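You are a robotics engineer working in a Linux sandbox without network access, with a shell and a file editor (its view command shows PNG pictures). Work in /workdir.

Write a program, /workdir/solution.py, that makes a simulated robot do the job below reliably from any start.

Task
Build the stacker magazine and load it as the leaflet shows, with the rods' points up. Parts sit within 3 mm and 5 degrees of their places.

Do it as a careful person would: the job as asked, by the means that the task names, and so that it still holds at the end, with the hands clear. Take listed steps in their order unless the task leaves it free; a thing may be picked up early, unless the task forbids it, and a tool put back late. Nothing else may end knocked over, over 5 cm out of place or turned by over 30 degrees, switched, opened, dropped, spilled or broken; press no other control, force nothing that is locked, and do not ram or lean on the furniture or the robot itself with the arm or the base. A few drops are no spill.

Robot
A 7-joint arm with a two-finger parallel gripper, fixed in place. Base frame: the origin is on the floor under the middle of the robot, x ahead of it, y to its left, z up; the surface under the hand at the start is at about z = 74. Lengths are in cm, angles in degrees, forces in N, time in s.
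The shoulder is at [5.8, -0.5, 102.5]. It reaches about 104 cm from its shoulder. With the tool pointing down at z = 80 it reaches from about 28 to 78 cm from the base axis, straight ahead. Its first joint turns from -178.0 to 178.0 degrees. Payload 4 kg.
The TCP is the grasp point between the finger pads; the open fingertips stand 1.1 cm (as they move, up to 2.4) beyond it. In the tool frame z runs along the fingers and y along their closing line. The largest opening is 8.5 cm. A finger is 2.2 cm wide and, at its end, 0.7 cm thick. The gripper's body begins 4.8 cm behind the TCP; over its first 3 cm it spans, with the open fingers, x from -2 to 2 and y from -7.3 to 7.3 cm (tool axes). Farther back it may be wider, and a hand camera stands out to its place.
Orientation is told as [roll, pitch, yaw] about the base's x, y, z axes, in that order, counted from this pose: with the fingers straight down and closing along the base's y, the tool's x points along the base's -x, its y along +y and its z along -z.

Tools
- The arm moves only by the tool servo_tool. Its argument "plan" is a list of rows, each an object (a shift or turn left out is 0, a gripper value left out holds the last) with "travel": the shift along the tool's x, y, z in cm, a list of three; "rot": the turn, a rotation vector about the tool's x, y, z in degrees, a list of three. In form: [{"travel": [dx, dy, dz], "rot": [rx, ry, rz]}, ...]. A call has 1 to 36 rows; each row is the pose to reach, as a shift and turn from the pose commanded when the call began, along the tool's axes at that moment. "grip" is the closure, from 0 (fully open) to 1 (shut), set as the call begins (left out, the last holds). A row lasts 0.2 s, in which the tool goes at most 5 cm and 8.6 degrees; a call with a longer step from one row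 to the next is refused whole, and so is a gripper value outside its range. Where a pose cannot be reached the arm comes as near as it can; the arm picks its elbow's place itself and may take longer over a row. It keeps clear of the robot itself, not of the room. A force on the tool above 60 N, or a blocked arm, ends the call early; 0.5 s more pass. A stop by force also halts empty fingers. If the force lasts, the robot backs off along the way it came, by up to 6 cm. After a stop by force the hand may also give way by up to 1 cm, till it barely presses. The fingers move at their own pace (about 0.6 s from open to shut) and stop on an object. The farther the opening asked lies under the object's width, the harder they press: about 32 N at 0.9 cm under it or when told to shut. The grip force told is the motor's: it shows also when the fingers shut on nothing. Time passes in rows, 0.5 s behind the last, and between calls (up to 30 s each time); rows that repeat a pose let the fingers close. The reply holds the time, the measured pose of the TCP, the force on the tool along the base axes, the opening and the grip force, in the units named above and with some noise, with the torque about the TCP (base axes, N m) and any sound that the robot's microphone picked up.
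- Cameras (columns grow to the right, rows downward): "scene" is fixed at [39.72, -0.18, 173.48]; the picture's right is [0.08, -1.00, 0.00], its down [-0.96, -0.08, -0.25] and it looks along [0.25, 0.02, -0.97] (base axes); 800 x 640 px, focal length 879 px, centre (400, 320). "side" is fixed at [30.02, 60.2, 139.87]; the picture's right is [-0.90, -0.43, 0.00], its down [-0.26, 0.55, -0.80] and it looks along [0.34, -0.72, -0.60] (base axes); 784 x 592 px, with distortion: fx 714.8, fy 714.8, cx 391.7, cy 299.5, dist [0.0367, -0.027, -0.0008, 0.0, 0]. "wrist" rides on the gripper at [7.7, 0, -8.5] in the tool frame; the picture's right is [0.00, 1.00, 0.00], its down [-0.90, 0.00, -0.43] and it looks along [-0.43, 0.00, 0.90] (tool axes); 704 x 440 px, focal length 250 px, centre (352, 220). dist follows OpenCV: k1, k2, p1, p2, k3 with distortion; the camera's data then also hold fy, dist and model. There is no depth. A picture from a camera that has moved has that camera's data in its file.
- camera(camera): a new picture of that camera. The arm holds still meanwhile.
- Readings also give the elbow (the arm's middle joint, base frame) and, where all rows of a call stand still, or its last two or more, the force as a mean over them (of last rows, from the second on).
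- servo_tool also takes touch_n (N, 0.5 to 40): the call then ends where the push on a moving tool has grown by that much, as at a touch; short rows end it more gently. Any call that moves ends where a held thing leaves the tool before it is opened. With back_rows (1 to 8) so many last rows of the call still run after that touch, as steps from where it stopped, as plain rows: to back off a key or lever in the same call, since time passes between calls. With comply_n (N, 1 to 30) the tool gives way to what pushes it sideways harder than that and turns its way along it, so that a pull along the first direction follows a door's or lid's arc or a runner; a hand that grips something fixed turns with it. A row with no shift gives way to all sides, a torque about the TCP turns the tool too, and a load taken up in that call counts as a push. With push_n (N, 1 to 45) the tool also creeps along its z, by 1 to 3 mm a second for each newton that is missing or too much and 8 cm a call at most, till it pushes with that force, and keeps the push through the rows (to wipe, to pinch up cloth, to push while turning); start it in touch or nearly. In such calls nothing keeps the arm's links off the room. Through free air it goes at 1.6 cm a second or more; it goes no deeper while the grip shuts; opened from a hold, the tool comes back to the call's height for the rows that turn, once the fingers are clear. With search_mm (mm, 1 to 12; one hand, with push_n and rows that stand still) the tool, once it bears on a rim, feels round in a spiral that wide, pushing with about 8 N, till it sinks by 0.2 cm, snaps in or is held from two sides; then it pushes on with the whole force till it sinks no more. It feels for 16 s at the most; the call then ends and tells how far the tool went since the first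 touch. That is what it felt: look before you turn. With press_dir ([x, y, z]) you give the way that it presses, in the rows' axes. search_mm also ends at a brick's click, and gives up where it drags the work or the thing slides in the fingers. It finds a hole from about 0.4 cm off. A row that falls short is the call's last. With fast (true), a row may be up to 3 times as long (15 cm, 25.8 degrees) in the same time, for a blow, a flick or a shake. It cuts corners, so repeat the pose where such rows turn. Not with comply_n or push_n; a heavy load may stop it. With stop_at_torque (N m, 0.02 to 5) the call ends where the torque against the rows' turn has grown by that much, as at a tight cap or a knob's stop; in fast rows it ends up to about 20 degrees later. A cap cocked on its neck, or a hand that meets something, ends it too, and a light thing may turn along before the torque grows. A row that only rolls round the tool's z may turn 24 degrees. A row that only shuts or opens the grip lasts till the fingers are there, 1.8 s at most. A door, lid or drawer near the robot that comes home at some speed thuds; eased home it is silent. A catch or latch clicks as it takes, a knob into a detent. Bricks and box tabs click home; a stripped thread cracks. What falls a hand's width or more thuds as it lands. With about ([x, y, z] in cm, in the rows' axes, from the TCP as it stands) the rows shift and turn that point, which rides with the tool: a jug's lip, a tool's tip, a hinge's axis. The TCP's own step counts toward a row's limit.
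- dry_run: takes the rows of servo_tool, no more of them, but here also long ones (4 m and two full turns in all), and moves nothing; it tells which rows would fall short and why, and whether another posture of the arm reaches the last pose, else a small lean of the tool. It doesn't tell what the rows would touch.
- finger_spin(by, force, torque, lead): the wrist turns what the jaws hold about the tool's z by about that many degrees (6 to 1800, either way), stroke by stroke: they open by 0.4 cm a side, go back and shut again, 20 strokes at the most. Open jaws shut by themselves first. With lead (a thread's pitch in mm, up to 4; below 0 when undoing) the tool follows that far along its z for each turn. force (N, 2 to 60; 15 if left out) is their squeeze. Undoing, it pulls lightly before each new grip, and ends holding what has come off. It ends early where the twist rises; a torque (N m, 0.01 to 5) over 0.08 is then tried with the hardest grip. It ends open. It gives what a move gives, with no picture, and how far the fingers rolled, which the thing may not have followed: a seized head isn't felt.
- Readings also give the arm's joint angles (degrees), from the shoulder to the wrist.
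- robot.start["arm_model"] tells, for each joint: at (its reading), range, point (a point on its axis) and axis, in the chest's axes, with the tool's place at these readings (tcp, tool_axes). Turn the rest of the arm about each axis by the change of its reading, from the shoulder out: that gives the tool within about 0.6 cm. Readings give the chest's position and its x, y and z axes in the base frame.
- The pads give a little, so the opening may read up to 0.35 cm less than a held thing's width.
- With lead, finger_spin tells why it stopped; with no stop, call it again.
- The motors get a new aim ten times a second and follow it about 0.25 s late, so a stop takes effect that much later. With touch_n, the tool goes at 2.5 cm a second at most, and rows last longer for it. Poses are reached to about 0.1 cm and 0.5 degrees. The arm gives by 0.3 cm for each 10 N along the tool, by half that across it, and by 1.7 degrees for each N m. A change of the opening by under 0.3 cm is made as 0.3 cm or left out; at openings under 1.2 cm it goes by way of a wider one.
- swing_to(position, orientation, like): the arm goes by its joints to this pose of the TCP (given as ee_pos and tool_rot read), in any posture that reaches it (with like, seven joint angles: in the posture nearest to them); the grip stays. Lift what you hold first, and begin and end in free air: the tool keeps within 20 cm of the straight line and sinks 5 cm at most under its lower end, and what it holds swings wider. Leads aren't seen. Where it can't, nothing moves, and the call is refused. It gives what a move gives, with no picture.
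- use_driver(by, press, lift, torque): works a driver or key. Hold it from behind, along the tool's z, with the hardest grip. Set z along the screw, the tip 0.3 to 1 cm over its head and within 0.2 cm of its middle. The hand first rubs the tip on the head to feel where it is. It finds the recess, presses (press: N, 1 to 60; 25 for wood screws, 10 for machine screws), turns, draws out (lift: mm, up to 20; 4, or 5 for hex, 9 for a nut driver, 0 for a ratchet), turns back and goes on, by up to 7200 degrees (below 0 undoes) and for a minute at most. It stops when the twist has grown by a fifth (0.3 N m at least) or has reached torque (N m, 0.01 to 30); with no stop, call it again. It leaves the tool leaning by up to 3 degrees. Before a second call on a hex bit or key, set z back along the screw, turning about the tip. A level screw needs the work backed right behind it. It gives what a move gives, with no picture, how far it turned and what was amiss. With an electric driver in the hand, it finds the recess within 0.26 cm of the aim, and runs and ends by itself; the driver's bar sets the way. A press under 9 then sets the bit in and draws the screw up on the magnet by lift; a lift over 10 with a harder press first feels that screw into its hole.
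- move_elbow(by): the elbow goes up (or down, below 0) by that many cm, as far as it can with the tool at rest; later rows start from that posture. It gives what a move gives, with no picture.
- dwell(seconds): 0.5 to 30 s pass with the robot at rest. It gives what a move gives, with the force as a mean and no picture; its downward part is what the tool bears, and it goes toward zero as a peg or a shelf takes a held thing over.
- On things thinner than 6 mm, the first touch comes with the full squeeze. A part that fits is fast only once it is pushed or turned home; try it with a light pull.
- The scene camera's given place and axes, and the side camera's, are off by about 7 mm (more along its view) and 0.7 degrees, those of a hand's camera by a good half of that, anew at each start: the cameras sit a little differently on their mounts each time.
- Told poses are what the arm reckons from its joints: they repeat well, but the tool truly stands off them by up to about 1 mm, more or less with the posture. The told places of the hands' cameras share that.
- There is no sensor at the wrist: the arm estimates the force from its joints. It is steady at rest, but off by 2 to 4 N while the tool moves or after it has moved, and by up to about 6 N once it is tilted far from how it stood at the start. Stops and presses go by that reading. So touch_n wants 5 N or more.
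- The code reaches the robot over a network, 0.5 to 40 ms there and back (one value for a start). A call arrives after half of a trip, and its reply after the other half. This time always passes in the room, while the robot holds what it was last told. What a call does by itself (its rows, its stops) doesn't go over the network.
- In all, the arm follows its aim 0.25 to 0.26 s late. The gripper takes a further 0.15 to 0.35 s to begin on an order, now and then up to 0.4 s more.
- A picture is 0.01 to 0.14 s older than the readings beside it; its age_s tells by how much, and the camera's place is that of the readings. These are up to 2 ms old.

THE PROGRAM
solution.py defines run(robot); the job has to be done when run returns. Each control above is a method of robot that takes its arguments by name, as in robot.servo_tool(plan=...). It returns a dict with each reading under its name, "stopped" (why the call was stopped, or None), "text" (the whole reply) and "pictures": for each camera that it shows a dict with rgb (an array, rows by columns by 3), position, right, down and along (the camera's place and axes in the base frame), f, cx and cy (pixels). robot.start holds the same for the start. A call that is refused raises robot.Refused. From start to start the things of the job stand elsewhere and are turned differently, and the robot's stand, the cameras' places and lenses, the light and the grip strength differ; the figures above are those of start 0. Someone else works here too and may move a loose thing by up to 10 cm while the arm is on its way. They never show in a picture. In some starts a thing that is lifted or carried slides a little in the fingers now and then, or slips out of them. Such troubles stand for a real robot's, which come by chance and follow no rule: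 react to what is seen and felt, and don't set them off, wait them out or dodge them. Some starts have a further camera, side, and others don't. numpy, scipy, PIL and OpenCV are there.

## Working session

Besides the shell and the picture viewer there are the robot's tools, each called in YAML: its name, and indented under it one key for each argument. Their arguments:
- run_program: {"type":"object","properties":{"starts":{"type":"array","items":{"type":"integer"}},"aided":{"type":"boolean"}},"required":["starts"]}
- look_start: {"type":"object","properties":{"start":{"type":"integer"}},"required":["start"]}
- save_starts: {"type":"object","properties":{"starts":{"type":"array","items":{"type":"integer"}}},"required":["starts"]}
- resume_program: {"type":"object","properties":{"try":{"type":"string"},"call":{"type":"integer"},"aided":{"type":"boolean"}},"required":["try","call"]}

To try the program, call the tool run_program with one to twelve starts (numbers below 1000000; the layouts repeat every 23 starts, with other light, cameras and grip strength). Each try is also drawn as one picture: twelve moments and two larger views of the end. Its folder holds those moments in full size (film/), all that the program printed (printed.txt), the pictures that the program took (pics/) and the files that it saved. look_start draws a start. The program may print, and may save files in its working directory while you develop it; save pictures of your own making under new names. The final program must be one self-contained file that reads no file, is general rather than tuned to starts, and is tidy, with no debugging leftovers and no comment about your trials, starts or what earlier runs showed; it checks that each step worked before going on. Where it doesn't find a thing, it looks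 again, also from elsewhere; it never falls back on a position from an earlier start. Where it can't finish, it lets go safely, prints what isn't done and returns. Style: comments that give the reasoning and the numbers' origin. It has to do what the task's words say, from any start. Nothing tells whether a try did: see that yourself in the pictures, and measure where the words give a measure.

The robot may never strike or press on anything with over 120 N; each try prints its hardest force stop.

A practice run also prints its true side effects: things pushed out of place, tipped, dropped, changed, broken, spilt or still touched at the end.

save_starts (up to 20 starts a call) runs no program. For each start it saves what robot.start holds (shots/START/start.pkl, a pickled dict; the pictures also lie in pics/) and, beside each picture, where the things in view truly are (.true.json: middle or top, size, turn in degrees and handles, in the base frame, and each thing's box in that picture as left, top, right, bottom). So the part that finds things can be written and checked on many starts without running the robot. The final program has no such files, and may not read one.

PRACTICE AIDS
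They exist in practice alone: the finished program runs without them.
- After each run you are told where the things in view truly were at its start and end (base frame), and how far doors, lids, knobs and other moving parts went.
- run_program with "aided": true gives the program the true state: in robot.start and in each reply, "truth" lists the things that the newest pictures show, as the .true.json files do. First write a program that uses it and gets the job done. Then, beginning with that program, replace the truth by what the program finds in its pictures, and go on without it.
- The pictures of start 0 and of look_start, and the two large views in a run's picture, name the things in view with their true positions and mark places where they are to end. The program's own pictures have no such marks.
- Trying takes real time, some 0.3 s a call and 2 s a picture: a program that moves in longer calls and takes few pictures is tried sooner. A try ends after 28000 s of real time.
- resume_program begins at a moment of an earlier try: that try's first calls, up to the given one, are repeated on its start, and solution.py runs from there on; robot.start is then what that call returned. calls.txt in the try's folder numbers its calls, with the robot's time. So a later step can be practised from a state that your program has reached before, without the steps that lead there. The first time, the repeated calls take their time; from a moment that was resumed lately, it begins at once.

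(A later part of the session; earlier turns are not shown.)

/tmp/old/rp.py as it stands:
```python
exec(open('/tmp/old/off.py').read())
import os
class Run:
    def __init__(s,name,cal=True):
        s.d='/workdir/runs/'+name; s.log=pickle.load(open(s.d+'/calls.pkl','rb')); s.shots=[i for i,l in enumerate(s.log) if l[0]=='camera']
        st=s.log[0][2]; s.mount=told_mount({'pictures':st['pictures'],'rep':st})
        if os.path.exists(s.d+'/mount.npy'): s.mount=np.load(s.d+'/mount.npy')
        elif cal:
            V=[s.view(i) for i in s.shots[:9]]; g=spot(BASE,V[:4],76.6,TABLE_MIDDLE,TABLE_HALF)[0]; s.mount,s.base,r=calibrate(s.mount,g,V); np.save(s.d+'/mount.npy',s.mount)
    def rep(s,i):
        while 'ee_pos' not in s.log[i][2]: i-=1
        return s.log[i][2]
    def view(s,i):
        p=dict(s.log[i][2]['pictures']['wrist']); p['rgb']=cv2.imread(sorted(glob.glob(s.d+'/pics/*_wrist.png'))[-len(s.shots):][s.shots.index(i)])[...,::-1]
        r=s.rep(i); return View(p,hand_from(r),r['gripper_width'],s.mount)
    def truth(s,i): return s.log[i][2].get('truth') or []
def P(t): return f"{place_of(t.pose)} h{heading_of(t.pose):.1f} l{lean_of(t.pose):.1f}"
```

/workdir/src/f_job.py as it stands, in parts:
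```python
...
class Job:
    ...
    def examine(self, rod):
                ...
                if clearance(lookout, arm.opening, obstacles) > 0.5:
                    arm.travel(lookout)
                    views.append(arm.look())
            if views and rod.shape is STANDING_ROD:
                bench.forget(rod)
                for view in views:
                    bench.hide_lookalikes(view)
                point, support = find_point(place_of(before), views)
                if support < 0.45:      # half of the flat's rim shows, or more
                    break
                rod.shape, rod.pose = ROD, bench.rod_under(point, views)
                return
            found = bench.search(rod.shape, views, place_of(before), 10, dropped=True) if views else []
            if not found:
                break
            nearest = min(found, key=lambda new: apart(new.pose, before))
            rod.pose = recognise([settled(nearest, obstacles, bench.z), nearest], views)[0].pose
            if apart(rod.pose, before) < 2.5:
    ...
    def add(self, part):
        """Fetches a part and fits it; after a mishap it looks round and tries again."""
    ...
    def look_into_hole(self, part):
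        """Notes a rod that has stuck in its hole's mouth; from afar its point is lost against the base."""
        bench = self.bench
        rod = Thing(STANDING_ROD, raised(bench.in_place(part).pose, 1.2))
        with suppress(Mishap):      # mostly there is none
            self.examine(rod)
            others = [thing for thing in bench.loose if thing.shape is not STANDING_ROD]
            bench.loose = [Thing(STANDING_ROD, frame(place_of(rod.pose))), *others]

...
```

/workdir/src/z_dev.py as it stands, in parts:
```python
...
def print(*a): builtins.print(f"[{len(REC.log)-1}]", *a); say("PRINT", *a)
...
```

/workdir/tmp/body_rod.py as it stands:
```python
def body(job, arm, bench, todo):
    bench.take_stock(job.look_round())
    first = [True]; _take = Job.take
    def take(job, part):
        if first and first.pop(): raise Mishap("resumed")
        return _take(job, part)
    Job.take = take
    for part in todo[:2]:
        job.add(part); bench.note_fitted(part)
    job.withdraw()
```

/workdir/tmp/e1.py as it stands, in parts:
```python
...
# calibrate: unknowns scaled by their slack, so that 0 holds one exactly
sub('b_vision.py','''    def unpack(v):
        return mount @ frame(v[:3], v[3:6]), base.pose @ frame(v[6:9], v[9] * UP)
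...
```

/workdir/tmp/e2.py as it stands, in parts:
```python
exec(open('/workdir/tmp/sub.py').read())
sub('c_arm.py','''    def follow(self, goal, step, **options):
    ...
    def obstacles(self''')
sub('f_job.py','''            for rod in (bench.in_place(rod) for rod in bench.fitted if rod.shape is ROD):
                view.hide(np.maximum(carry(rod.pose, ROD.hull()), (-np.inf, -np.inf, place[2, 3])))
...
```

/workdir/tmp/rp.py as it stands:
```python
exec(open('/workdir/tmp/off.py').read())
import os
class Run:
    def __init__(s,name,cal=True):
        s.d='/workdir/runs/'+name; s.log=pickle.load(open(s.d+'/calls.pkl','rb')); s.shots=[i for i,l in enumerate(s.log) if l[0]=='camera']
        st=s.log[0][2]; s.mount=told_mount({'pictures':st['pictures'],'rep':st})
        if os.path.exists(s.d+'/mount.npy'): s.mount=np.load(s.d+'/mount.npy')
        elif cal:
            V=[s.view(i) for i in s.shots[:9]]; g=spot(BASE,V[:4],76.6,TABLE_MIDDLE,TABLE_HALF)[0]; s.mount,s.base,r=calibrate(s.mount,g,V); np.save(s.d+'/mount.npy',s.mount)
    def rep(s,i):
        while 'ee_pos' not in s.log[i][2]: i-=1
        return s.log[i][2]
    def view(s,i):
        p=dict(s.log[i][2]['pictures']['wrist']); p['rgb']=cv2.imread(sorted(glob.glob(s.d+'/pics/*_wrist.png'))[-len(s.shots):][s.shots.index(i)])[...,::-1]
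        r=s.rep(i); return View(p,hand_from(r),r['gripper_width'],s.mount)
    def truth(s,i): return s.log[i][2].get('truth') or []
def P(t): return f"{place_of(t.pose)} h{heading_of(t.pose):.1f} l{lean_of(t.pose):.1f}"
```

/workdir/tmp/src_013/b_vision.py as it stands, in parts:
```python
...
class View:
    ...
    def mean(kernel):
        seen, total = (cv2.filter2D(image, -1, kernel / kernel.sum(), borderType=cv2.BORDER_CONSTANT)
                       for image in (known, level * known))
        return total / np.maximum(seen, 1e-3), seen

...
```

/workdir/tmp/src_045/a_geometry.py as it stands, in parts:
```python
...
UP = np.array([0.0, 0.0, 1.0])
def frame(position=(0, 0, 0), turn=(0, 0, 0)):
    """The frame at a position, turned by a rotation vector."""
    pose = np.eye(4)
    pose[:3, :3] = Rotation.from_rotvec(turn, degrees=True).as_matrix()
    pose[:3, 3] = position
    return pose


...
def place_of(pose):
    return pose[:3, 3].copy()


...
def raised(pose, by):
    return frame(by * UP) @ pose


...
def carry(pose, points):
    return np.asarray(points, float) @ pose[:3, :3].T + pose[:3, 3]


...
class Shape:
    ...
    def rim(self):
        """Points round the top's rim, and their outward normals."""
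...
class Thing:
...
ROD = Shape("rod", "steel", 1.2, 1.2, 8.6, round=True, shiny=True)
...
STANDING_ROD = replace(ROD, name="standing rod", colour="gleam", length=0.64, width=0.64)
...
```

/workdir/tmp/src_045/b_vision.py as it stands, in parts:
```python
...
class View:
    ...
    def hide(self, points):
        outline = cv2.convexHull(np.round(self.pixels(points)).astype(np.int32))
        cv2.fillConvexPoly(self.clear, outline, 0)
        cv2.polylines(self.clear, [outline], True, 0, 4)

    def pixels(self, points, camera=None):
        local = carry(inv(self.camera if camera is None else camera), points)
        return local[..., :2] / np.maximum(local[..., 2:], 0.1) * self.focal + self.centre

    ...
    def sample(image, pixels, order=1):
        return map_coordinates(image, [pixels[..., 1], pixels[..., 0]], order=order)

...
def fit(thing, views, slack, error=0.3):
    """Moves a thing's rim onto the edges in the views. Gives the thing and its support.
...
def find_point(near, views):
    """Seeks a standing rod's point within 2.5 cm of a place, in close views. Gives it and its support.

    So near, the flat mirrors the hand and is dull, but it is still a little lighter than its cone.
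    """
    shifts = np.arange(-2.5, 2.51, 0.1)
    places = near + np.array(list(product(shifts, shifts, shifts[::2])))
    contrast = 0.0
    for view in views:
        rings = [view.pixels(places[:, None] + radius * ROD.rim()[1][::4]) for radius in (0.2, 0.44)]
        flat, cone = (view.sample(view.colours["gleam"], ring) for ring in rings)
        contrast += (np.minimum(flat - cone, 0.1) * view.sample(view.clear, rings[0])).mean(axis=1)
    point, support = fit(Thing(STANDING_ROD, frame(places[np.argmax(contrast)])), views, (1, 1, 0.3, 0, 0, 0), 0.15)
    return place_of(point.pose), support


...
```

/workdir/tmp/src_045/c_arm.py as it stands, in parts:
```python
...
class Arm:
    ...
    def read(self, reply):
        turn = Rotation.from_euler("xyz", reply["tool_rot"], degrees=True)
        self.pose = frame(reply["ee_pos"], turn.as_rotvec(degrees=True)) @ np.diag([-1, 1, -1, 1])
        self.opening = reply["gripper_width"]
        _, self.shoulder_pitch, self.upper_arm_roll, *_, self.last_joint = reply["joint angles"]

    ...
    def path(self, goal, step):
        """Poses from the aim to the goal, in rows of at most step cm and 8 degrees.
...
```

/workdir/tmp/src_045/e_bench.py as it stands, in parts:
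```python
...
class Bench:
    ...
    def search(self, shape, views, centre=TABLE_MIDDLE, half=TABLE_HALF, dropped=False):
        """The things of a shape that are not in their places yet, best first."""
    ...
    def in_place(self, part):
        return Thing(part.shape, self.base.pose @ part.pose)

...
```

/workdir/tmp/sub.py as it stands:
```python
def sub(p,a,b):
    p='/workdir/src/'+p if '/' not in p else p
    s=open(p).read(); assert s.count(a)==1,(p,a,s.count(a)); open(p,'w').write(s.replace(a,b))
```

```bash
cd /workdir; head -20 runs/047_start4012/log.txt | cut -c1-170; cat > tmp/cock.py <<'E'
exec(open('/workdir/tmp/rp.py').read())
R=Run('047_start4012'); print(R.shots[:20])
true=np.array([62.0,9.6,80.4]); foot=np.array([62.7,10.0,76.25]); ax=(true-foot)/norm(true-foot); pt=true+4.3*ax; print(pt, np.degrees(np.arccos(ax[2])))
sh=R.shots[8:11]; V=[R.view(i) for i in sh]
near=np.array([62.7,10,84.6])
for v in V:
    for p in [(66.3,15.2),(66.3,10),(66.3,4.8),(62.7,15.2)]: v.hide(carry(frame((*p,83.4)),ROD.rim()[0]))
f,s=find_point(near,V); print(f,s)
cs=[]
for v in V:
    u=v.pixels(pt).astype(int); im=v.rgb[...,::-1].astype('u1')
    x0,y0=max(u[0]-90,0),max(u[1]-90,0); c=cv2.resize(im[y0:y0+180,x0:x0+180],None,fx=3,fy=3,interpolation=cv2.INTER_CUBIC)
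    w=(v.pixels(f)-(x0,y0)+.5)*3; cv2.circle(c,tuple(w.astype(int)),3,(255,0,255),-1); cs.append(cv2.resize(c,(540,540)))
cv2.imwrite('/workdir/tmp/m.png',np.hstack(cs))
E
python tmp/cock.py
```

```text
[  8  427] take_stock  -> None 1 slots [1, 0, 0, 0]()
[  8  427] PRINT resumed; looking again
[ 18  470] take_stock  -> None 1 slots [0, 0, 0, 0](standing rod@[43.98  7.58 83.81]h0l0.0)
[ 23  510] feel_height [62.71  9.97 83.41] -> 82.71 
[ 23  510] settle rod@[ 0.  -1.8  6.8]h0l0.0 -> False 
[ 29  515] look_into_hole rod@[ 0.  -1.8  6.8]h0l0.0 -> None (lift plate@[54.48  0.75 75.93]h-93l0.5)
[ 29  515] choose  -> standing rod@[43.98  7.58 83.81]h0l0.0 
[ 36  522] PRINT the dropped rod is not seen well; looking again
[ 45  534] take_stock  -> None 1 slots [1, 0, 0, 0]()
[ 50  574] feel_height [62.74 10.02 83.41] -> 82.65 
[ 50  574] settle rod@[ 0.  -1.8  6.8]h0l0.0 -> False 
[ 56  578] look_into_hole rod@[ 0.  -1.8  6.8]h0l0.0 -> None (lift plate@[54.5   0.82 76.01]h-93l0.0)
[ 64  588] take_stock  -> None 1 slots [1, 0, 0, 0]()
[ 73  630] take_stock  -> None 1 slots [0, 0, 0, 0](standing rod@[43.58 -9.42 82.61]h0l0.0)
[ 73  630] choose  -> standing rod@[43.58 -9.42 82.61]h0l0.0 
[ 80  669] PRINT the dropped rod is not seen well; looking again
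[ 89  680] take_stock  -> None 1 slots [1, 0, 0, 0]()
[ 94  720] feel_height [62.74 10.01 83.41] -> 82.68 
[ 94  720] settle rod@[ 0.  -1.8  6.8]h0l0.0 -> False 
[100  725] examine rod@[61.2   9.11 84.11]h-1l13.3 -> None Traceback (most recent call last):
  File "/workdir/tmp/cock.py", line 2, in <module>
    R=Run('047_start4012'); print(R.shots[:20])
  File "<string>", line 6, in __init__
  File "<string>", line 10, in told_mount
KeyError: 'wrist'
```

View /workdir/tmp/m.png

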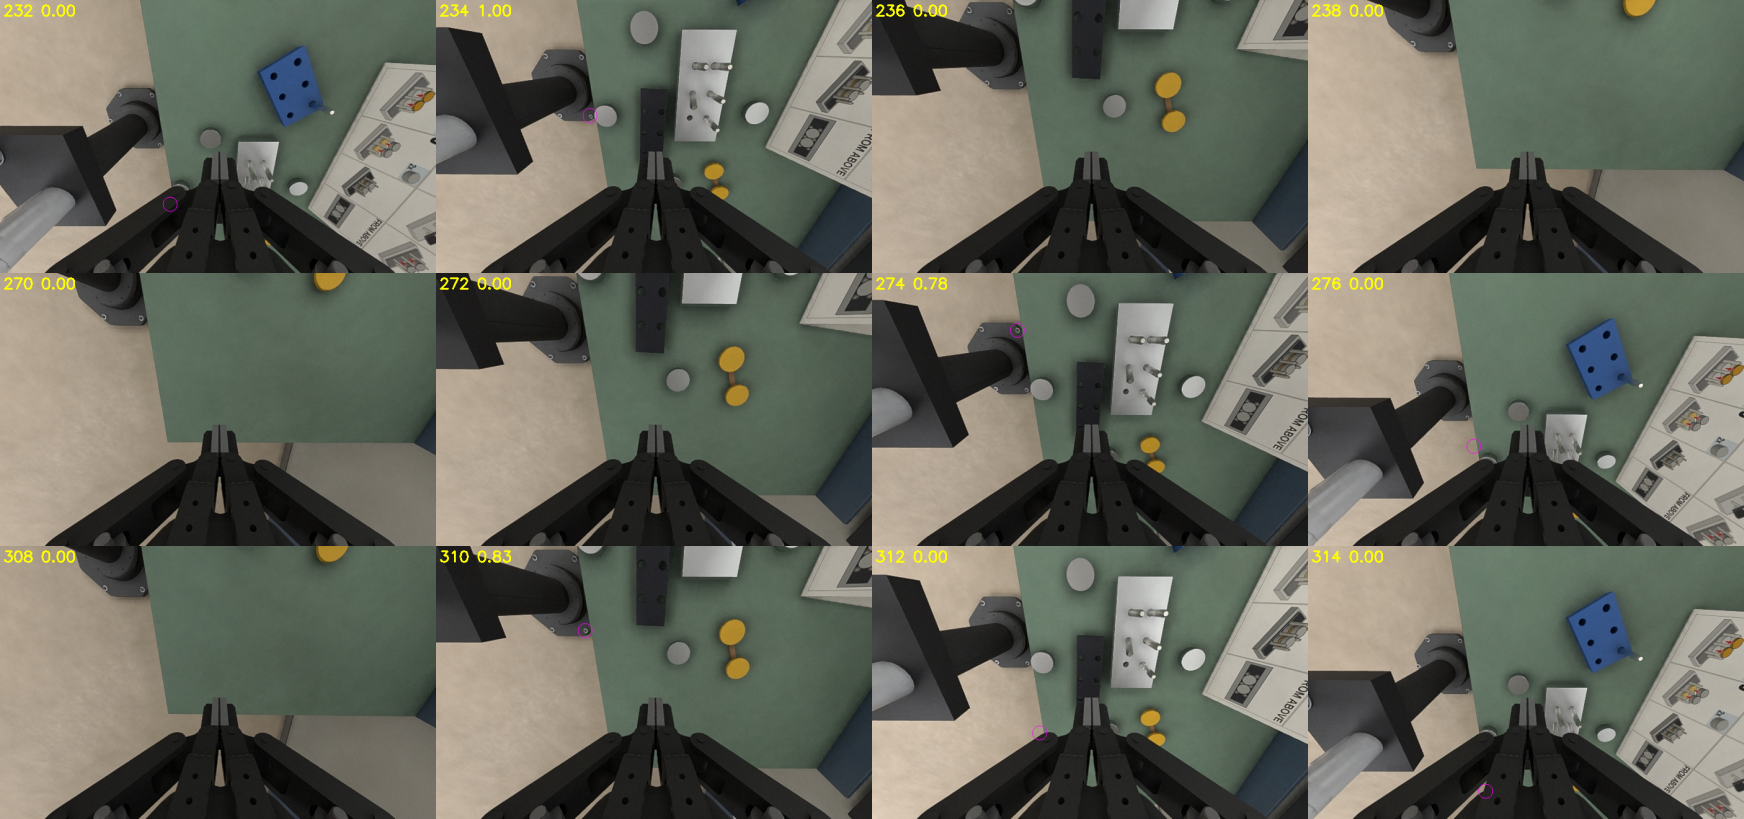

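```bash
cd /workdir; sed -i "s/st=s.log\[0\]\[2\]; s.mount=told_mount({'pictures':st\['pictures'\],'rep':st})/st=s.log[0][2]; s.mount=told_mount({'pictures':st['pictures'],'rep':st}) if st['pictures'] else None/" tmp/rp.py; python tmp/cock.py
```

```text
[2, 4, 6, 8, 12, 14, 16, 18, 25, 27, 29, 32, 34, 36, 39, 41, 43, 45, 52, 54]
[61.29  9.19 84.62] 10.99397991107542
[61.14  9.06 83.55] 0.4760942662887548
```

View /workdir/tmp/m.png

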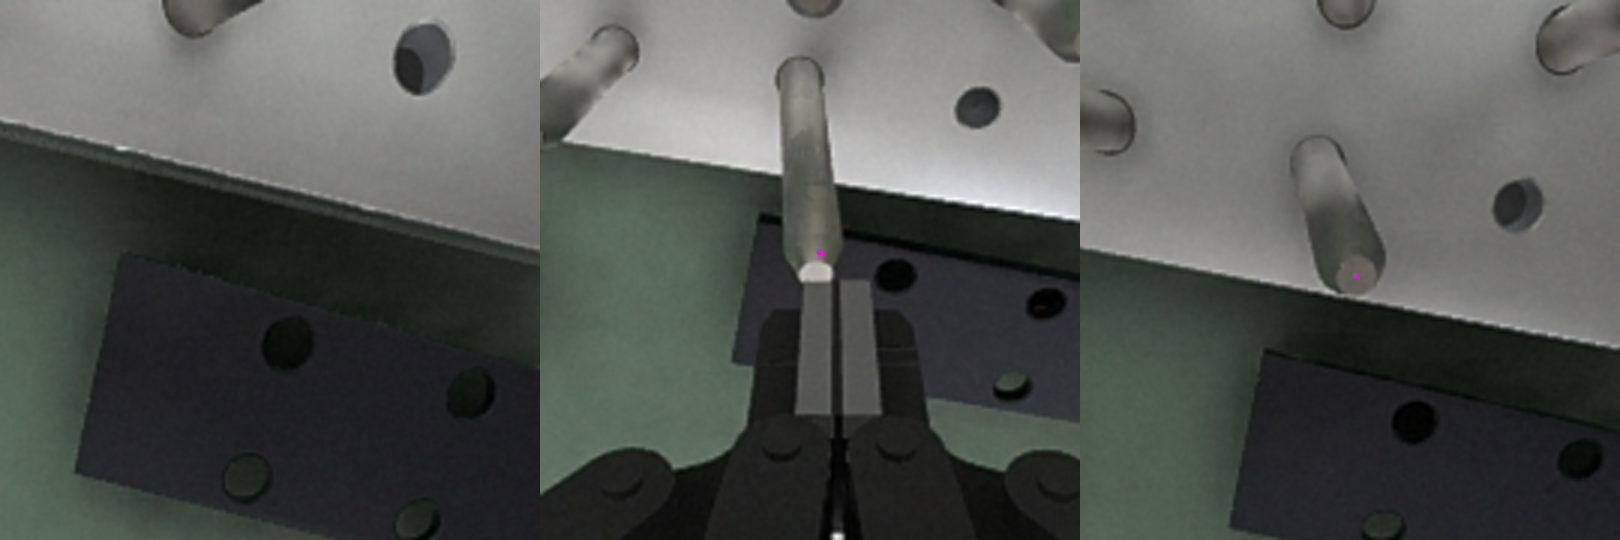

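```bash
cd /workdir; sed -n 20,26p runs/047_start4012/log.txt | cut -c1-170; cat > tmp/cock.py <<'E'
exec(open('/workdir/tmp/rp.py').read())
R=Run('047_start4012')
true=np.array([62.0,9.6,80.4]); foot=np.array([62.7,10.0,76.25]); ax=(true-foot)/norm(true-foot); pt=true+4.3*ax
sh=[103,105,107]; V=[R.view(i) for i in sh]
near=np.array([61.2,9.11,84.11])
for v in V:
    for p in [(66.3,15.2),(66.3,10),(66.3,4.8),(62.7,15.2)]: v.hide(carry(frame((*p,83.4)),ROD.rim()[0]))
f,s=find_point(near,V); print(f,s)
for v in V: print(fit(Thing(STANDING_ROD,frame(f)),[v],(1,1,0,0,0,0),0.15)[1], fit(Thing(STANDING_ROD,frame(pt)),[v],(1,1,0,0,0,0),0.15)[1])
cs=[]
for v in V:
    u=v.pixels(pt).astype(int); im=v.rgb[...,::-1].astype('u1')
    x0,y0=max(u[0]-60,0),max(u[1]-60,0); c=cv2.resize(im[y0:y0+120,x0:x0+120],None,fx=4.5,fy=4.5,interpolation=cv2.INTER_CUBIC)
    w=(v.pixels(f)-(x0,y0)+.5)*4.5; cv2.circle(c,tuple(w.astype(int)),3,(255,0,255),-1); cs.append(cv2.resize(c,(540,540)))
cv2.imwrite('/workdir/tmp/m.png',np.hstack(cs))
E
python tmp/cock.py
```

```text
[100  725] examine rod@[61.2   9.11 84.11]h-1l13.3 -> None 
[100  725] look_into_hole rod@[ 0.  -1.8  6.8]h0l0.0 -> None (standing rod@[61.2   9.11 84.11]h0l0.0)
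[100  725] choose  -> standing rod@[61.2   9.11 84.11]h0l0.0 
[107  731] PRINT the dropped rod is not seen well; looking again
[116  742] take_stock  -> None 1 slots [1, 0, 0, 0]()
[121  783] feel_height [62.73 10.03 83.41] -> 82.64 
[121  783] settle rod@[ 0.  -1.8  6.8]h0l0.0 -> False 
[60.57  9.75 84.31] 0.08236505914857768
0.11106486879799725 0.9425246032270308
0.13610909679044356 0.5512696247654153
0.09704335614225525 0.0
```

View /workdir/tmp/m.png

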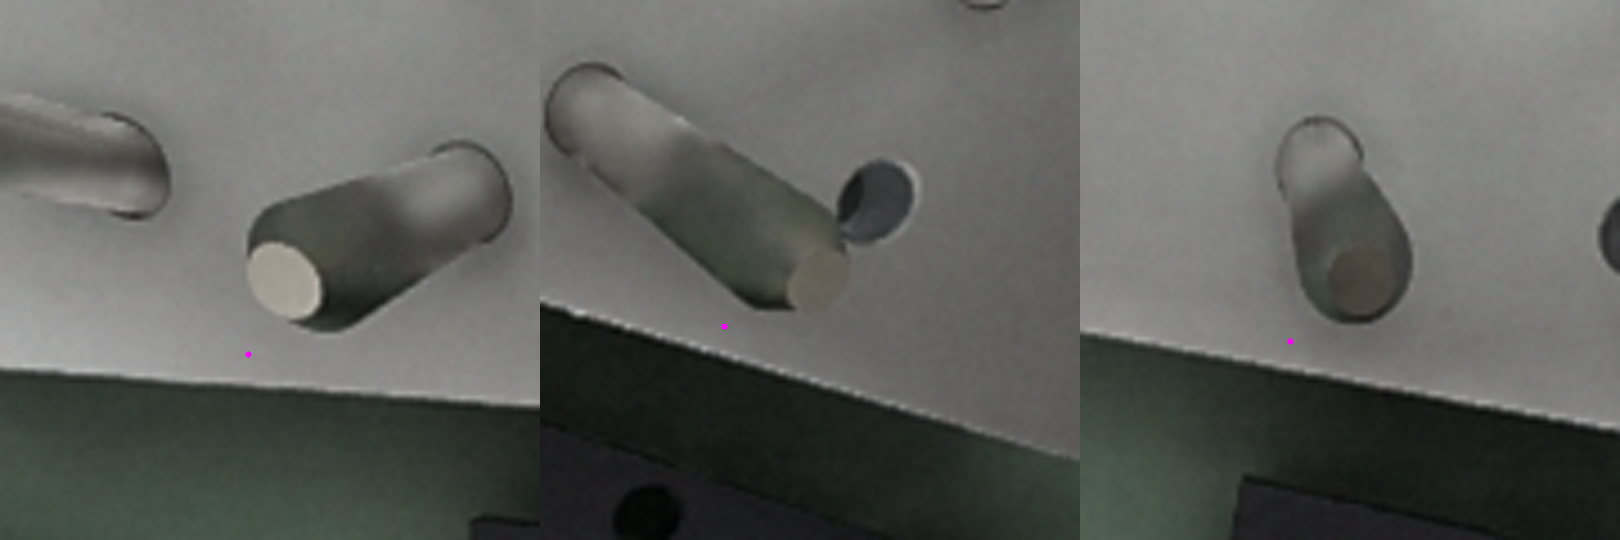

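```bash
cd /workdir; cat tmp/t_pt3.py | head -40; grep -l "examine rod@\|examine standing" runs/*/log.txt | tr '\n' ' '; grep -c "not seen well" runs/0[34]*/log.txt | grep -v ":0" | tr '\n' ' '
```

```text
src_=open('/workdir/tmp/t_pt.py').read(); exec(src_[:src_.index("if __name__")])
for name,i,V,p,T,R in sets():
    c=np.array(T['centre'])+(0,0,4.3) if T['tilt']<3 else np.array((74.93,1.97,84.42))
    if norm(c-p)>5: continue
    b=Bench(); V0=[R.view(k) for k in R.shots[:4]]; g=spot(BASE,V0,76.6,TABLE_MIDDLE,TABLE_HALF)[0]; b.base=recognise([g],V0)[0]; b.take_stock(V0)
    rods=[t['centre'] for k in R.shots if i-12<k<i+9 for t in R.truth(k) if t['name']=='guide rod' and 78.85<t['centre'][2]<79.15]
    b.fitted=[s for s in list(steps())[:6] if min(norm(b.in_place(s).pose[:2,3]-r[:2]) for r in rods)<1]
    for v in V: b.hide_lookalikes(v)
    t0=time.time(); P_,s=find_point(p,V); pose=b.rod_under(P_,V)
    print(name,i,f"e{norm(P_-c):.2f} s{s:.2f} lean {lean_of(pose):.1f} mid",carry(pose,(0,0,-4.3)),T['centre'],T['tilt'],'%.1fs'%(time.time()-t0),flush=True)
runs/018_start10/log.txt runs/019_start18/log.txt runs/019_start3/log.txt runs/041_start2004/log.txt runs/044_start2004/log.txt runs/044_start2991/log.txt runs/044_start3002/log.txt runs/044_start3011/log.txt runs/047_start4012/log.txt runs/038_start3010/log.txt:1 runs/038_start3011/log.txt:2 runs/039_start3002/log.txt:2 runs/040_start2004/log.txt:11 runs/040_start2990/log.txt:1 runs/040_start2991/log.txt:9 runs/044_start2991/log.txt:1 runs/046_start4012/log.txt:10 runs/047_start4012/log.txt:11 
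```

```bash
cd /workdir; cat > tmp/ds_pt.py <<'E'
# close looks at standing/cocked rods, and at nothing: (name, calls, near, true point or None, known points)
exec(open('/workdir/tmp/rp.py').read())
import re
D=[]
def mid(V): # the point that the last view's camera stands over
    return np.r_[V[-1].camera[:2,3], V[-1].hand[2,3]-3.6]
for d in sorted(glob.glob('/workdir/runs/0[34]*_start*')):
    name=os.path.basename(d)
    if not os.path.exists(d+'/calls.pkl') or name<'038': continue
    txt=open(d+'/log.txt').read().split('\n'); R=None; last=None
    for l in txt:
        m=re.match(r'\[\s*(\d+)\s+\d+\] (choose  -> (\w+)|examine rod@|PRINT the dropped rod is not seen well|look_into_hole)',l)
        if not m: continue
        if m[3]: last=m[3]; lastl=l; continue
        if 'not seen' in l and last!='standing': continue
        i=int(m[1]); R=R or Run(name)
        sh=[k for k in R.shots if i-5<k<=i]
        if len(sh)!=3 or any(x[0]==name and x[1]==sh for x in D): continue
        near=np.array(re.search(r'@\[([^\]]*)\]',lastl)[1].split(),float) if last=='standing' and 'look_into' not in l else None
        T=[t for k in sh for t in R.truth(k) if t['name']=='guide rod']
        D.append((name,sh,near,T,l))
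pickle.dump(D,open('/workdir/tmp/ds_pt.pkl','wb'))
for name,sh,near,T,l in D:
    odd={(tuple(t['centre']),t['tilt']) for t in T if t['tilt']>2 or not 78.85<t['centre'][2]<79.15}
    print(name,sh,near,odd,l[11:60])
E
python tmp/ds_pt.py | cut -c1-210
```

```text
040_start2004 [93, 95, 97] [75.48  1.58 83.8 ] {((75.6, 0.9, 80.3), 18)} PRINT the dropped rod is not seen well; looking a
040_start2004 [114, 116, 118] [73.98  1.58 85.2 ] {((75.6, 0.9, 80.3), 18)} PRINT the dropped rod is not seen well; looking a
040_start2004 [135, 137, 139] [74.38  2.08 85.2 ] {((75.6, 0.9, 80.3), 18)} PRINT the dropped rod is not seen well; looking a
040_start2004 [156, 158, 160] [75.48  1.58 83.8 ] {((75.6, 0.9, 80.3), 18)} PRINT the dropped rod is not seen well; looking a
040_start2004 [177, 179, 181] [74.08  1.68 85.2 ] {((75.6, 0.9, 80.3), 18)} PRINT the dropped rod is not seen well; looking a
040_start2004 [198, 200, 202] [74.48  1.98 85.2 ] {((75.6, 0.9, 80.3), 18)} PRINT the dropped rod is not seen well; looking a
040_start2004 [219, 221, 223] [75.48  1.58 83.8 ] {((75.6, 0.9, 80.3), 18)} PRINT the dropped rod is not seen well; looking a
040_start2004 [240, 242, 244] [74.08  1.68 85.2 ] {((75.6, 0.9, 80.3), 18)} PRINT the dropped rod is not seen well; looking a
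040_start2004 [261, 263, 265] [74.38  2.18 85.2 ] {((75.6, 0.9, 80.3), 18)} PRINT the dropped rod is not seen well; looking a
040_start2004 [282, 284, 286] [75.48  1.68 83.8 ] {((75.6, 0.9, 80.3), 18)} PRINT the dropped rod is not seen well; looking a
040_start2004 [303, 305, 307] [73.98  1.68 85.2 ] {((75.6, 0.9, 80.3), 18)} PRINT the dropped rod is not seen well; looking a
041_start2004 [13, 15, 17] [74.38  2.18 85.2 ] {((75.6, 0.9, 80.3), 18)} examine rod@[74.92  2.01 84.49]h1l17.9 -> None TR
044_start2004 [99, 101, 103] [77.18 -1.82 84.58] {((76.6, -1.2, 80.4), 15)} examine rod@[77.   -2.24 84.56]h1l15.1 -> None TR
044_start2004 [133, 135, 137] [76.88 -0.12 82.58] {((75.5, -0.4, 80.4), 13)} examine rod@[74.57 -0.69 84.6 ]h-0l12.4 -> None T
044_start2004 [241, 243, 245] [71.18  5.58 84.53] {((71.9, 5.3, 80.4), 11)} examine rod@[71.15  5.52 84.61]h0l10.9 -> None TR
044_start2991 [65, 67, 69] [58.68  6.88 83.68] {((61.6, 9.6, 80.4), 9)} PRINT the dropped rod is not seen well; looking a
044_start2991 [103, 105, 107] [61.98  8.98 84.48] {((61.6, 9.6, 80.4), 10)} examine rod@[61.96  9.05 84.51]h0l9.7 -> None TRU
044_start2991 [174, 176, 178] [61.68  8.38 84.48] {((61.5, 9.3, 80.4), 13)} examine rod@[61.68  8.37 84.49]h0l13.3 -> None TR
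044_start2991 [215, 217, 219] [63.28 10.18 82.48] {((61.9, 10.4, 80.4), 10)} examine rod@[62.54 10.68 84.49]h-0l9.1 -> None TR
044_start3002 [331, 333, 335] [62.68  4.28 82.63] {((61.3, 4.1, 80.4), 14)} examine rod@[61.41  3.03 84.58]h0l14.0 -> None TR
044_start3011 [84, 86, 88] [58.48  0.08 82.59] {((57.0, -0.2, 80.4), 11)} examine rod@[57.71 -0.52 84.64]h0l10.8 -> None TR
044_start3011 [126, 128, 130] [57.68  1.68 83.79] {((56.9, 1.0, 80.4), 17)} examine rod@[57.59  2.13 84.56]h-1l16.5 -> None T
046_start4012 [241, 243, 245] [43.48  7.18 82.61] set() PRINT the dropped rod is not seen well; looking a
046_start4012 [279, 281, 283] [43.78 16.38 82.61] set() PRINT the dropped rod is not seen well; looking a
046_start4012 [317, 319, 321] [43.58 -9.42 82.61] set() PRINT the dropped rod is not seen well; looking a
046_start4012 [355, 357, 359] [43.58 -9.42 82.61] set() PRINT the dropped rod is not seen well; looking a
046_start4012 [393, 395, 397] [43.48  7.18 82.61] set() PRINT the dropped rod is not seen well; looking a
046_start4012 [431, 433, 435] [ 43.68 -25.92  82.61] set() PRINT the dropped rod is not seen well; looking a
046_start4012 [469, 471, 473] [43.48  7.08 82.61] set() PRINT the dropped rod is not seen well; looking a
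046_start4012 [507, 509, 511] [43.78 32.88 82.61] set() PRINT the dropped rod is not seen well; looking a
046_start4012 [545, 547, 549] [43.88 16.48 82.61] set() PRINT the dropped rod is not seen well; looking a
046_start4012 [583, 585, 587] [43.48  7.08 82.61] set() PRINT the dropped rod is not seen well; looking a
047_start4012 [25, 27, 29] None set() look_into_hole rod@[ 0.  -1.8  6.8]h0l0.0 -> None
047_start4012 [32, 34, 36] [43.98  7.58 83.81] set() PRINT the dropped rod is not seen well; looking a
047_start4012 [52, 54, 56] None set() look_into_hole rod@[ 0.  -1.8  6.8]h0l0.0 -> None
047_start4012 [76, 78, 80] [43.58 -9.42 82.61] set() PRINT the dropped rod is not seen well; looking a
047_start4012 [96, 98, 100] [43.58 -9.42 82.61] set() examine rod@[61.2   9.11 84.11]h-1l13.3 -> None 
047_start4012 [103, 105, 107] [61.2   9.11 84.11] set() PRINT the dropped rod is not seen well; looking a
047_start4012 [123, 125, 127] None set() look_into_hole rod@[ 0.  -1.8  6.8]h0l0.0 -> None
047_start4012 [138, 140, 142] [ 43.68 -25.92  82.61] set() PRINT the dropped rod is not seen well; looking a
047_start4012 [158, 160, 162] None set() look_into_hole rod@[ 0.  -1.8  6.8]h0l0.0 -> None
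047_start4012 [182, 184, 186] [43.58 -9.32 82.61] set() PRINT the dropped rod is not seen well; looking a
047_start4012 [202, 204, 206] None set() look_into_hole rod@[ 0.  -1.8  6.8]h0l0.0 -> None
047_start4012 [226, 228, 230] [43.58 -9.42 82.61] set() PRINT the dropped rod is not seen well; looking a
047_start4012 [246, 248, 250] None set() look_into_hole rod@[ 0.  -1.8  6.8]h0l0.0 -> None
047_start4012 [270, 272, 274] [43.48  7.08 82.61] set() PRINT the dropped rod is not seen well; looking a
047_start4012 [290, 292, 294] None set() look_into_hole rod@[ 0.  -1.8  6.8]h0l0.0 -> None
047_start4012 [314, 316, 318] [43.58  7.18 82.61] set() PRINT the dropped rod is not seen well; looking a
047_start4012 [334, 336, 338] None set() look_into_hole rod@[ 0.  -1.8  6.8]h0l0.0 -> None
047_start4012 [358, 360, 362] [43.58 -9.42 82.61] set() PRINT the dropped rod is not seen well; looking a
047_start4012 [378, 380, 382] None set() look_into_hole rod@[ 0.  -1.8  6.8]h0l0.0 -> None
047_start4012 [402, 404, 406] [43.78 16.38 82.61] set() PRINT the dropped rod is not seen well; looking a
047_start4012 [422, 424, 426] None set() look_into_hole rod@[ 0.  -1.8  6.8]h0l0.0 -> None
047_start4012 [437, 439, 441] [61.58  9.38 82.61] set() PRINT the dropped rod is not seen well; looking a
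```

```bash
cd /workdir; cat > tmp/t_pt4.py <<'E'
exec(open('/workdir/tmp/rp.py').read())
import re
D=pickle.load(open('/workdir/tmp/ds_pt.pkl','rb'))
def new_point(near, views):
    shifts = np.arange(-2.5, 2.51, 0.1)
    places = near + np.array(list(product(shifts, shifts, shifts[::2])))
    score = 0.0
    for view in views:
        rings = [view.pixels(places[:, None] + radius * ROD.rim()[1][::4]) for radius in (0.2, 0.44)]
        flat, around = (np.stack([view.sample(layer, ring) for layer in view.smooth.transpose(2, 0, 1)], axis=-1) for ring in rings)
        even = flat.mean(axis=1, keepdims=True)
        step = np.minimum(norm(around - even, axis=-1), CAP) - K*np.minimum(norm(flat - even, axis=-1), CAP)
        score += (step * view.sample(view.clear, rings[0])).mean(axis=1)
    point, support = fit(Thing(STANDING_ROD, frame(places[np.argmax(score)])), views, (1, 1, 0.3, 0, 0, 0), 0.15)
    return place_of(point.pose), support, score.max()/CAP/len(views)
CAP,K=float(sys.argv[1]),float(sys.argv[2])
seen=set()
for name,sh,near,T,l in D:
    R=Run(name); 
    true=None
    if name.endswith('2004') and name<'044': true=np.array((74.93,1.99,84.46))
    elif name.startswith('044'):
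        m=re.search(r'examine rod@\[([^\]]*)\]',l); true=np.array(m[1].split(),float) if m else None
    elif near is None or 'examine' in l or near[0]>55:
        true=np.array([61.29,9.19,84.62])
        if near is None or near[0]<55: near=np.array([62.7,10,84.6])
    key=(name,tuple(np.round(near)))
    if key in seen: continue
    seen.add(key)
    V=[R.view(i) for i in sh]
    known=[np.array(t['centre'])+(0,0,4.3) for t in T if t['tilt']<=2 and 78.85<t['centre'][2]<79.15] or [np.array((*p,83.4)) for p in [(66.3,15.2),(66.3,10),(66.3,4.8),(62.7,15.2)]]
    for v in V:
        for p in known: v.hide(carry(frame(p),ROD.rim()[0]))
    def rep(near,true):
        a=find_point(near,V); t0=time.time(); b=new_point(near,V)
        e=lambda p: '  - ' if true is None else f'{norm(p-true):.2f}'
        return f"old e{e(a[0])} s{a[1]:.2f} | new e{e(b[0])} s{b[1]:.2f} c{b[2]:.2f}"
    out=f"{name} {sh[0]:3d} "+rep(near,true)
    if true is not None:
        for v in V: v.hide(carry(frame(true),1.5*ROD.rim()[0]))
        out+="   NEG "+rep(true+(0,-4.5,0),None)
    print(out,flush=True)
E
python tmp/t_pt4.py 15 2 > tmp/o1.txt & python tmp/t_pt4.py 25 3 > tmp/o2.txt; wait; cat tmp/o1.txt; echo; cat tmp/o2.txt
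```

```text
040_start2004  93 old e0.04 s0.76 | new e2.22 s0.23 c0.34   NEG old e  -  s0.18 | new e  -  s0.06 c0.26
040_start2004 114 old e0.04 s0.85 | new e0.04 s0.85 c0.39   NEG old e  -  s0.14 | new e  -  s0.03 c0.28
041_start2004  13 old e0.04 s0.86 | new e0.04 s0.86 c0.46   NEG old e  -  s0.15 | new e  -  s0.00 c0.23
044_start2004  99 old e0.00 s0.79 | new e0.00 s0.80 c0.46   NEG old e  -  s0.11 | new e  -  s0.00 c0.25
044_start2004 133 old e0.00 s0.94 | new e2.68 s0.25 c0.27   NEG old e  -  s0.16 | new e  -  s0.00 c0.33
044_start2004 241 old e0.00 s0.94 | new e0.00 s0.94 c0.49   NEG old e  -  s0.20 | new e  -  s0.00 c0.29
044_start2991  65 old e  -  s0.25 | new e  -  s0.10 c0.26
044_start2991 103 old e0.01 s0.95 | new e0.01 s0.95 c0.39   NEG old e  -  s0.19 | new e  -  s0.11 c0.23
044_start2991 174 old e0.00 s0.77 | new e0.00 s0.77 c0.49   NEG old e  -  s0.26 | new e  -  s0.00 c0.24
044_start2991 215 old e0.00 s0.86 | new e0.01 s0.86 c0.43   NEG old e  -  s0.14 | new e  -  s0.00 c0.27
044_start3002 331 old e0.02 s0.62 | new e0.02 s0.60 c0.65   NEG old e  -  s0.17 | new e  -  s0.11 c0.23
044_start3011  84 old e0.00 s1.00 | new e0.00 s1.00 c0.59   NEG old e  -  s0.18 | new e  -  s0.00 c0.31
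044_start3011 126 old e0.01 s0.79 | new e0.01 s0.79 c0.40   NEG old e  -  s0.16 | new e  -  s0.16 c0.27
046_start4012 241 old e  -  s0.05 | new e  -  s0.04 c0.29
046_start4012 279 old e  -  s0.04 | new e  -  s0.06 c0.31
046_start4012 317 old e  -  s0.03 | new e  -  s0.05 c0.31
046_start4012 431 old e  -  s0.04 | new e  -  s0.05 c0.32
046_start4012 507 old e  -  s0.05 | new e  -  s0.04 c0.35
047_start4012  25 old e1.09 s0.48 | new e1.87 s0.00 c0.29   NEG old e  -  s0.25 | new e  -  s0.00 c0.33
047_start4012  32 old e  -  s0.04 | new e  -  s0.05 c0.32
047_start4012  76 old e  -  s0.06 | new e  -  s0.04 c0.34
047_start4012 103 old e0.96 s0.08 | new e0.07 s0.50 c0.45   NEG old e  -  s0.20 | new e  -  s0.00 c0.44
047_start4012 138 old e  -  s0.03 | new e  -  s0.05 c0.35
047_start4012 270 old e  -  s0.04 | new e  -  s0.05 c0.31
047_start4012 314 old e  -  s0.04 | new e  -  s0.05 c0.29
047_start4012 402 old e  -  s0.04 | new e  -  s0.04 c0.33
047_start4012 437 old e1.69 s0.19 | new e1.78 s0.00 c0.34   NEG old e  -  s0.18 | new e  -  s0.00 c0.41

040_start2004  93 old e0.04 s0.76 | new e2.22 s0.23 c0.28   NEG old e  -  s0.18 | new e  -  s0.00 c0.18
040_start2004 114 old e0.04 s0.85 | new e0.04 s0.85 c0.41   NEG old e  -  s0.14 | new e  -  s0.03 c0.19
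041_start2004  13 old e0.04 s0.86 | new e0.04 s0.86 c0.51   NEG old e  -  s0.15 | new e  -  s0.14 c0.18
044_start2004  99 old e0.00 s0.79 | new e0.00 s0.80 c0.49   NEG old e  -  s0.11 | new e  -  s0.00 c0.20
044_start2004 133 old e0.00 s0.94 | new e1.14 s0.17 c0.22   NEG old e  -  s0.16 | new e  -  s0.00 c0.24
044_start2004 241 old e0.00 s0.94 | new e0.00 s0.94 c0.51   NEG old e  -  s0.20 | new e  -  s0.00 c0.22
044_start2991  65 old e  -  s0.25 | new e  -  s0.15 c0.14
044_start2991 103 old e0.01 s0.95 | new e0.01 s0.95 c0.41   NEG old e  -  s0.19 | new e  -  s0.11 c0.08
044_start2991 174 old e0.00 s0.77 | new e0.00 s0.77 c0.49   NEG old e  -  s0.26 | new e  -  s0.11 c0.13
044_start2991 215 old e0.00 s0.86 | new e0.01 s0.86 c0.44   NEG old e  -  s0.14 | new e  -  s0.13 c0.22
044_start3002 331 old e0.02 s0.62 | new e0.02 s0.60 c0.62   NEG old e  -  s0.17 | new e  -  s0.14 c0.13
044_start3011  84 old e0.00 s1.00 | new e0.00 s1.00 c0.63   NEG old e  -  s0.18 | new e  -  s0.00 c0.19
044_start3011 126 old e0.01 s0.79 | new e0.01 s0.79 c0.45   NEG old e  -  s0.16 | new e  -  s0.16 c0.17
046_start4012 241 old e  -  s0.05 | new e  -  s0.06 c0.21
046_start4012 279 old e  -  s0.04 | new e  -  s0.06 c0.23
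046_start4012 317 old e  -  s0.03 | new e  -  s0.06 c0.23
046_start4012 431 old e  -  s0.04 | new e  -  s0.00 c0.25
046_start4012 507 old e  -  s0.05 | new e  -  s0.00 c0.27
047_start4012  25 old e1.09 s0.48 | new e1.87 s0.00 c0.26   NEG old e  -  s0.25 | new e  -  s0.00 c0.26
047_start4012  32 old e  -  s0.04 | new e  -  s0.03 c0.24
047_start4012  76 old e  -  s0.06 | new e  -  s0.04 c0.26
047_start4012 103 old e0.96 s0.08 | new e0.07 s0.50 c0.37   NEG old e  -  s0.20 | new e  -  s0.00 c0.41
047_start4012 138 old e  -  s0.03 | new e  -  s0.00 c0.26
047_start4012 270 old e  -  s0.04 | new e  -  s0.04 c0.22
047_start4012 314 old e  -  s0.04 | new e  -  s0.04 c0.22
047_start4012 402 old e  -  s0.04 | new e  -  s0.05 c0.24
047_start4012 437 old e1.69 s0.19 | new e1.10 s0.15 c0.27   NEG old e  -  s0.18 | new e  -  s0.00 c0.44
```

```bash
cd /workdir; python - <<'E'
s=open('tmp/t_pt4.py').read()
a=s.index('def new_point'); b=s.index('CAP,K=')
s=s[:a]+'''def new_point(near, views):
    shifts = np.arange(-2.5, 2.51, 0.1)
    places = near + np.array(list(product(shifts, shifts, shifts[::2])))
    contrast = 0.0
    for view in views:
        rings = [view.pixels(places[:, None] + radius * ROD.rim()[1][::4]) for radius in (0.2, 0.44)]
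        flat, cone = (view.sample(view.colours["gleam"], ring) for ring in rings)
        if K == 0: contrast += (np.minimum(flat - cone, 0.1) * view.sample(view.clear, rings[0])).mean(axis=1)
        else: contrast += (np.minimum(abs(flat.mean(axis=1,keepdims=True) - cone), 0.15) * view.sample(view.clear, rings[0])).mean(axis=1) - K*np.minimum(flat.std(axis=1),0.1)
    fits=[]
    for _ in range(int(CAP)):
        best=places[np.argmax(contrast)]
        fits.append(fit(Thing(STANDING_ROD, frame(best)), views, (1, 1, 0.3, 0, 0, 0), 0.15))
        contrast[norm((places-best)*(1,1,0.5),axis=1)<0.4]=-np.inf
    k=int(np.argmax([f[1] for f in fits])); point,support=fits[k]
    return place_of(point.pose), support, min(j for j,f in enumerate(fits) if f[1]>support-0.08)
'''+s[b:]
open('tmp/t_pt5.py','w').write(s)
E
python tmp/t_pt5.py 20 0 > tmp/o1.txt & time python tmp/t_pt5.py 20 2 > tmp/o2.txt; wait; cat tmp/o1.txt; echo; cat tmp/o2.txt
```

```text
040_start2004  93 old e0.04 s0.76 | new e0.04 s0.76 c0.00   NEG old e  -  s0.18 | new e  -  s0.19 c0.00
040_start2004 114 old e0.04 s0.85 | new e0.04 s0.85 c0.00   NEG old e  -  s0.14 | new e  -  s0.27 c14.00
041_start2004  13 old e0.04 s0.86 | new e0.04 s0.86 c0.00   NEG old e  -  s0.15 | new e  -  s0.19 c0.00
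044_start2004  99 old e0.00 s0.79 | new e0.00 s0.79 c0.00   NEG old e  -  s0.11 | new e  -  s0.24 c13.00
044_start2004 133 old e0.00 s0.94 | new e0.00 s0.94 c0.00   NEG old e  -  s0.16 | new e  -  s0.23 c0.00
044_start2004 241 old e0.00 s0.94 | new e0.00 s0.94 c0.00   NEG old e  -  s0.20 | new e  -  s0.24 c0.00
044_start2991  65 old e  -  s0.25 | new e  -  s0.25 c0.00
044_start2991 103 old e0.01 s0.95 | new e0.01 s0.95 c0.00   NEG old e  -  s0.19 | new e  -  s0.20 c0.00
044_start2991 174 old e0.00 s0.77 | new e0.00 s0.77 c0.00   NEG old e  -  s0.26 | new e  -  s0.26 c0.00
044_start2991 215 old e0.00 s0.86 | new e0.00 s0.86 c0.00   NEG old e  -  s0.14 | new e  -  s0.17 c0.00
044_start3002 331 old e0.02 s0.62 | new e0.02 s0.62 c0.00   NEG old e  -  s0.17 | new e  -  s0.19 c0.00
044_start3011  84 old e0.00 s1.00 | new e0.00 s1.00 c0.00   NEG old e  -  s0.18 | new e  -  s0.19 c0.00
044_start3011 126 old e0.01 s0.79 | new e0.01 s0.79 c0.00   NEG old e  -  s0.16 | new e  -  s0.17 c0.00
046_start4012 241 old e  -  s0.05 | new e  -  s0.07 c0.00
046_start4012 279 old e  -  s0.04 | new e  -  s0.06 c0.00
046_start4012 317 old e  -  s0.03 | new e  -  s0.08 c0.00
046_start4012 431 old e  -  s0.04 | new e  -  s0.06 c0.00
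046_start4012 507 old e  -  s0.05 | new e  -  s0.06 c0.00
047_start4012  25 old e1.09 s0.48 | new e0.77 s0.74 c4.00   NEG old e  -  s0.25 | new e  -  s0.29 c0.00
047_start4012  32 old e  -  s0.04 | new e  -  s0.08 c0.00
047_start4012  76 old e  -  s0.06 | new e  -  s0.08 c0.00
047_start4012 103 old e0.96 s0.08 | new e2.84 s0.16 c0.00   NEG old e  -  s0.20 | new e  -  s0.21 c0.00
047_start4012 138 old e  -  s0.03 | new e  -  s0.07 c0.00
047_start4012 270 old e  -  s0.04 | new e  -  s0.08 c0.00
047_start4012 314 old e  -  s0.04 | new e  -  s0.07 c0.00
047_start4012 402 old e  -  s0.04 | new e  -  s0.06 c0.00
047_start4012 437 old e1.69 s0.19 | new e0.09 s0.45 c7.00   NEG old e  -  s0.18 | new e  -  s0.24 c0.00

040_start2004  93 old e0.04 s0.76 | new e0.04 s0.76 c0.00   NEG old e  -  s0.18 | new e  -  s0.18 c5.00
040_start2004 114 old e0.04 s0.85 | new e0.04 s0.85 c0.00   NEG old e  -  s0.14 | new e  -  s0.17 c10.00
041_start2004  13 old e0.04 s0.86 | new e0.04 s0.86 c0.00   NEG old e  -  s0.15 | new e  -  s0.16 c1.00
044_start2004  99 old e0.00 s0.79 | new e0.00 s0.80 c0.00   NEG old e  -  s0.11 | new e  -  s0.21 c1.00
044_start2004 133 old e0.00 s0.94 | new e0.00 s0.94 c0.00   NEG old e  -  s0.16 | new e  -  s0.21 c6.00
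044_start2004 241 old e0.00 s0.94 | new e0.00 s0.94 c0.00   NEG old e  -  s0.20 | new e  -  s0.08 c0.00
044_start2991  65 old e  -  s0.25 | new e  -  s0.22 c13.00
044_start2991 103 old e0.01 s0.95 | new e0.01 s0.95 c0.00   NEG old e  -  s0.19 | new e  -  s0.12 c2.00
044_start2991 174 old e0.00 s0.77 | new e0.00 s0.77 c0.00   NEG old e  -  s0.26 | new e  -  s0.08 c1.00
044_start2991 215 old e0.00 s0.86 | new e0.01 s0.86 c0.00   NEG old e  -  s0.14 | new e  -  s0.16 c2.00
044_start3002 331 old e0.02 s0.62 | new e0.02 s0.60 c0.00   NEG old e  -  s0.17 | new e  -  s0.18 c5.00
044_start3011  84 old e0.00 s1.00 | new e0.00 s1.00 c0.00   NEG old e  -  s0.18 | new e  -  s0.19 c8.00
044_start3011 126 old e0.01 s0.79 | new e0.01 s0.79 c0.00   NEG old e  -  s0.16 | new e  -  s0.05 c0.00
046_start4012 241 old e  -  s0.05 | new e  -  s1.00 c10.00
046_start4012 279 old e  -  s0.04 | new e  -  s0.06 c0.00
046_start4012 317 old e  -  s0.03 | new e  -  s0.08 c0.00
046_start4012 431 old e  -  s0.04 | new e  -  s0.06 c0.00
046_start4012 507 old e  -  s0.05 | new e  -  s0.07 c0.00
047_start4012  25 old e1.09 s0.48 | new e1.36 s0.42 c3.00   NEG old e  -  s0.25 | new e  -  s0.28 c2.00
047_start4012  32 old e  -  s0.04 | new e  -  s0.07 c0.00
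047_start4012  76 old e  -  s0.06 | new e  -  s0.09 c0.00
047_start4012 103 old e0.96 s0.08 | new e0.07 s0.50 c0.00   NEG old e  -  s0.20 | new e  -  s0.06 c0.00
047_start4012 138 old e  -  s0.03 | new e  -  s0.06 c0.00
047_start4012 270 old e  -  s0.04 | new e  -  s0.50 c12.00
047_start4012 314 old e  -  s0.04 | new e  -  s0.97 c9.00
047_start4012 402 old e  -  s0.04 | new e  -  s0.06 c0.00
047_start4012 437 old e1.69 s0.19 | new e0.09 s0.45 c0.00   NEG old e  -  s0.18 | new e  -  s0.09 c0.00
real	1m6.013s
user	1m4.490s
sys	0m1.093s
```

```bash
cd /workdir; python - <<'E'
exec(open('tmp/sub.py').read())
sub('b_vision.py','''    So near, the flat mirrors the hand and is dull, but it is still a little lighter than its cone.
    """''','''    So near, the flat may mirror the hand and be dull. But it is even, and unlike all round it.
    """''')
sub('b_vision.py','''        flat, cone = (view.sample(view.colours["gleam"], ring) for ring in rings)
        contrast += (np.minimum(flat - cone, 0.1) * view.sample(view.clear, rings[0])).mean(axis=1)
''','''        flat, around = (view.sample(view.colours["gleam"], ring) for ring in rings)
        unlike = np.minimum(abs(around - flat.mean(axis=1, keepdims=True)), 0.15)
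        contrast += (unlike * view.sample(view.clear, rings[0])).mean(axis=1) - 2 * np.minimum(flat.std(axis=1), 0.1)
''')
sub('f_job.py','''                if support < 0.45:      # half of the flat's rim shows, or more
''','''                if support < 0.36:      # about half of a flat's rim shows, or more; stray edges give a quarter
''')
sub('f_job.py','''        rod = Thing(STANDING_ROD, raised(bench.in_place(part).pose, 1.2))
''','''        rod = Thing(STANDING_ROD, frame(place_of(bench.in_place(part).pose) + 1.2 * UP))
''')
E
python tmp/mkres.py 046_start4012 4 tmp/body_rod.py
```

```text
1813 solution.py
```

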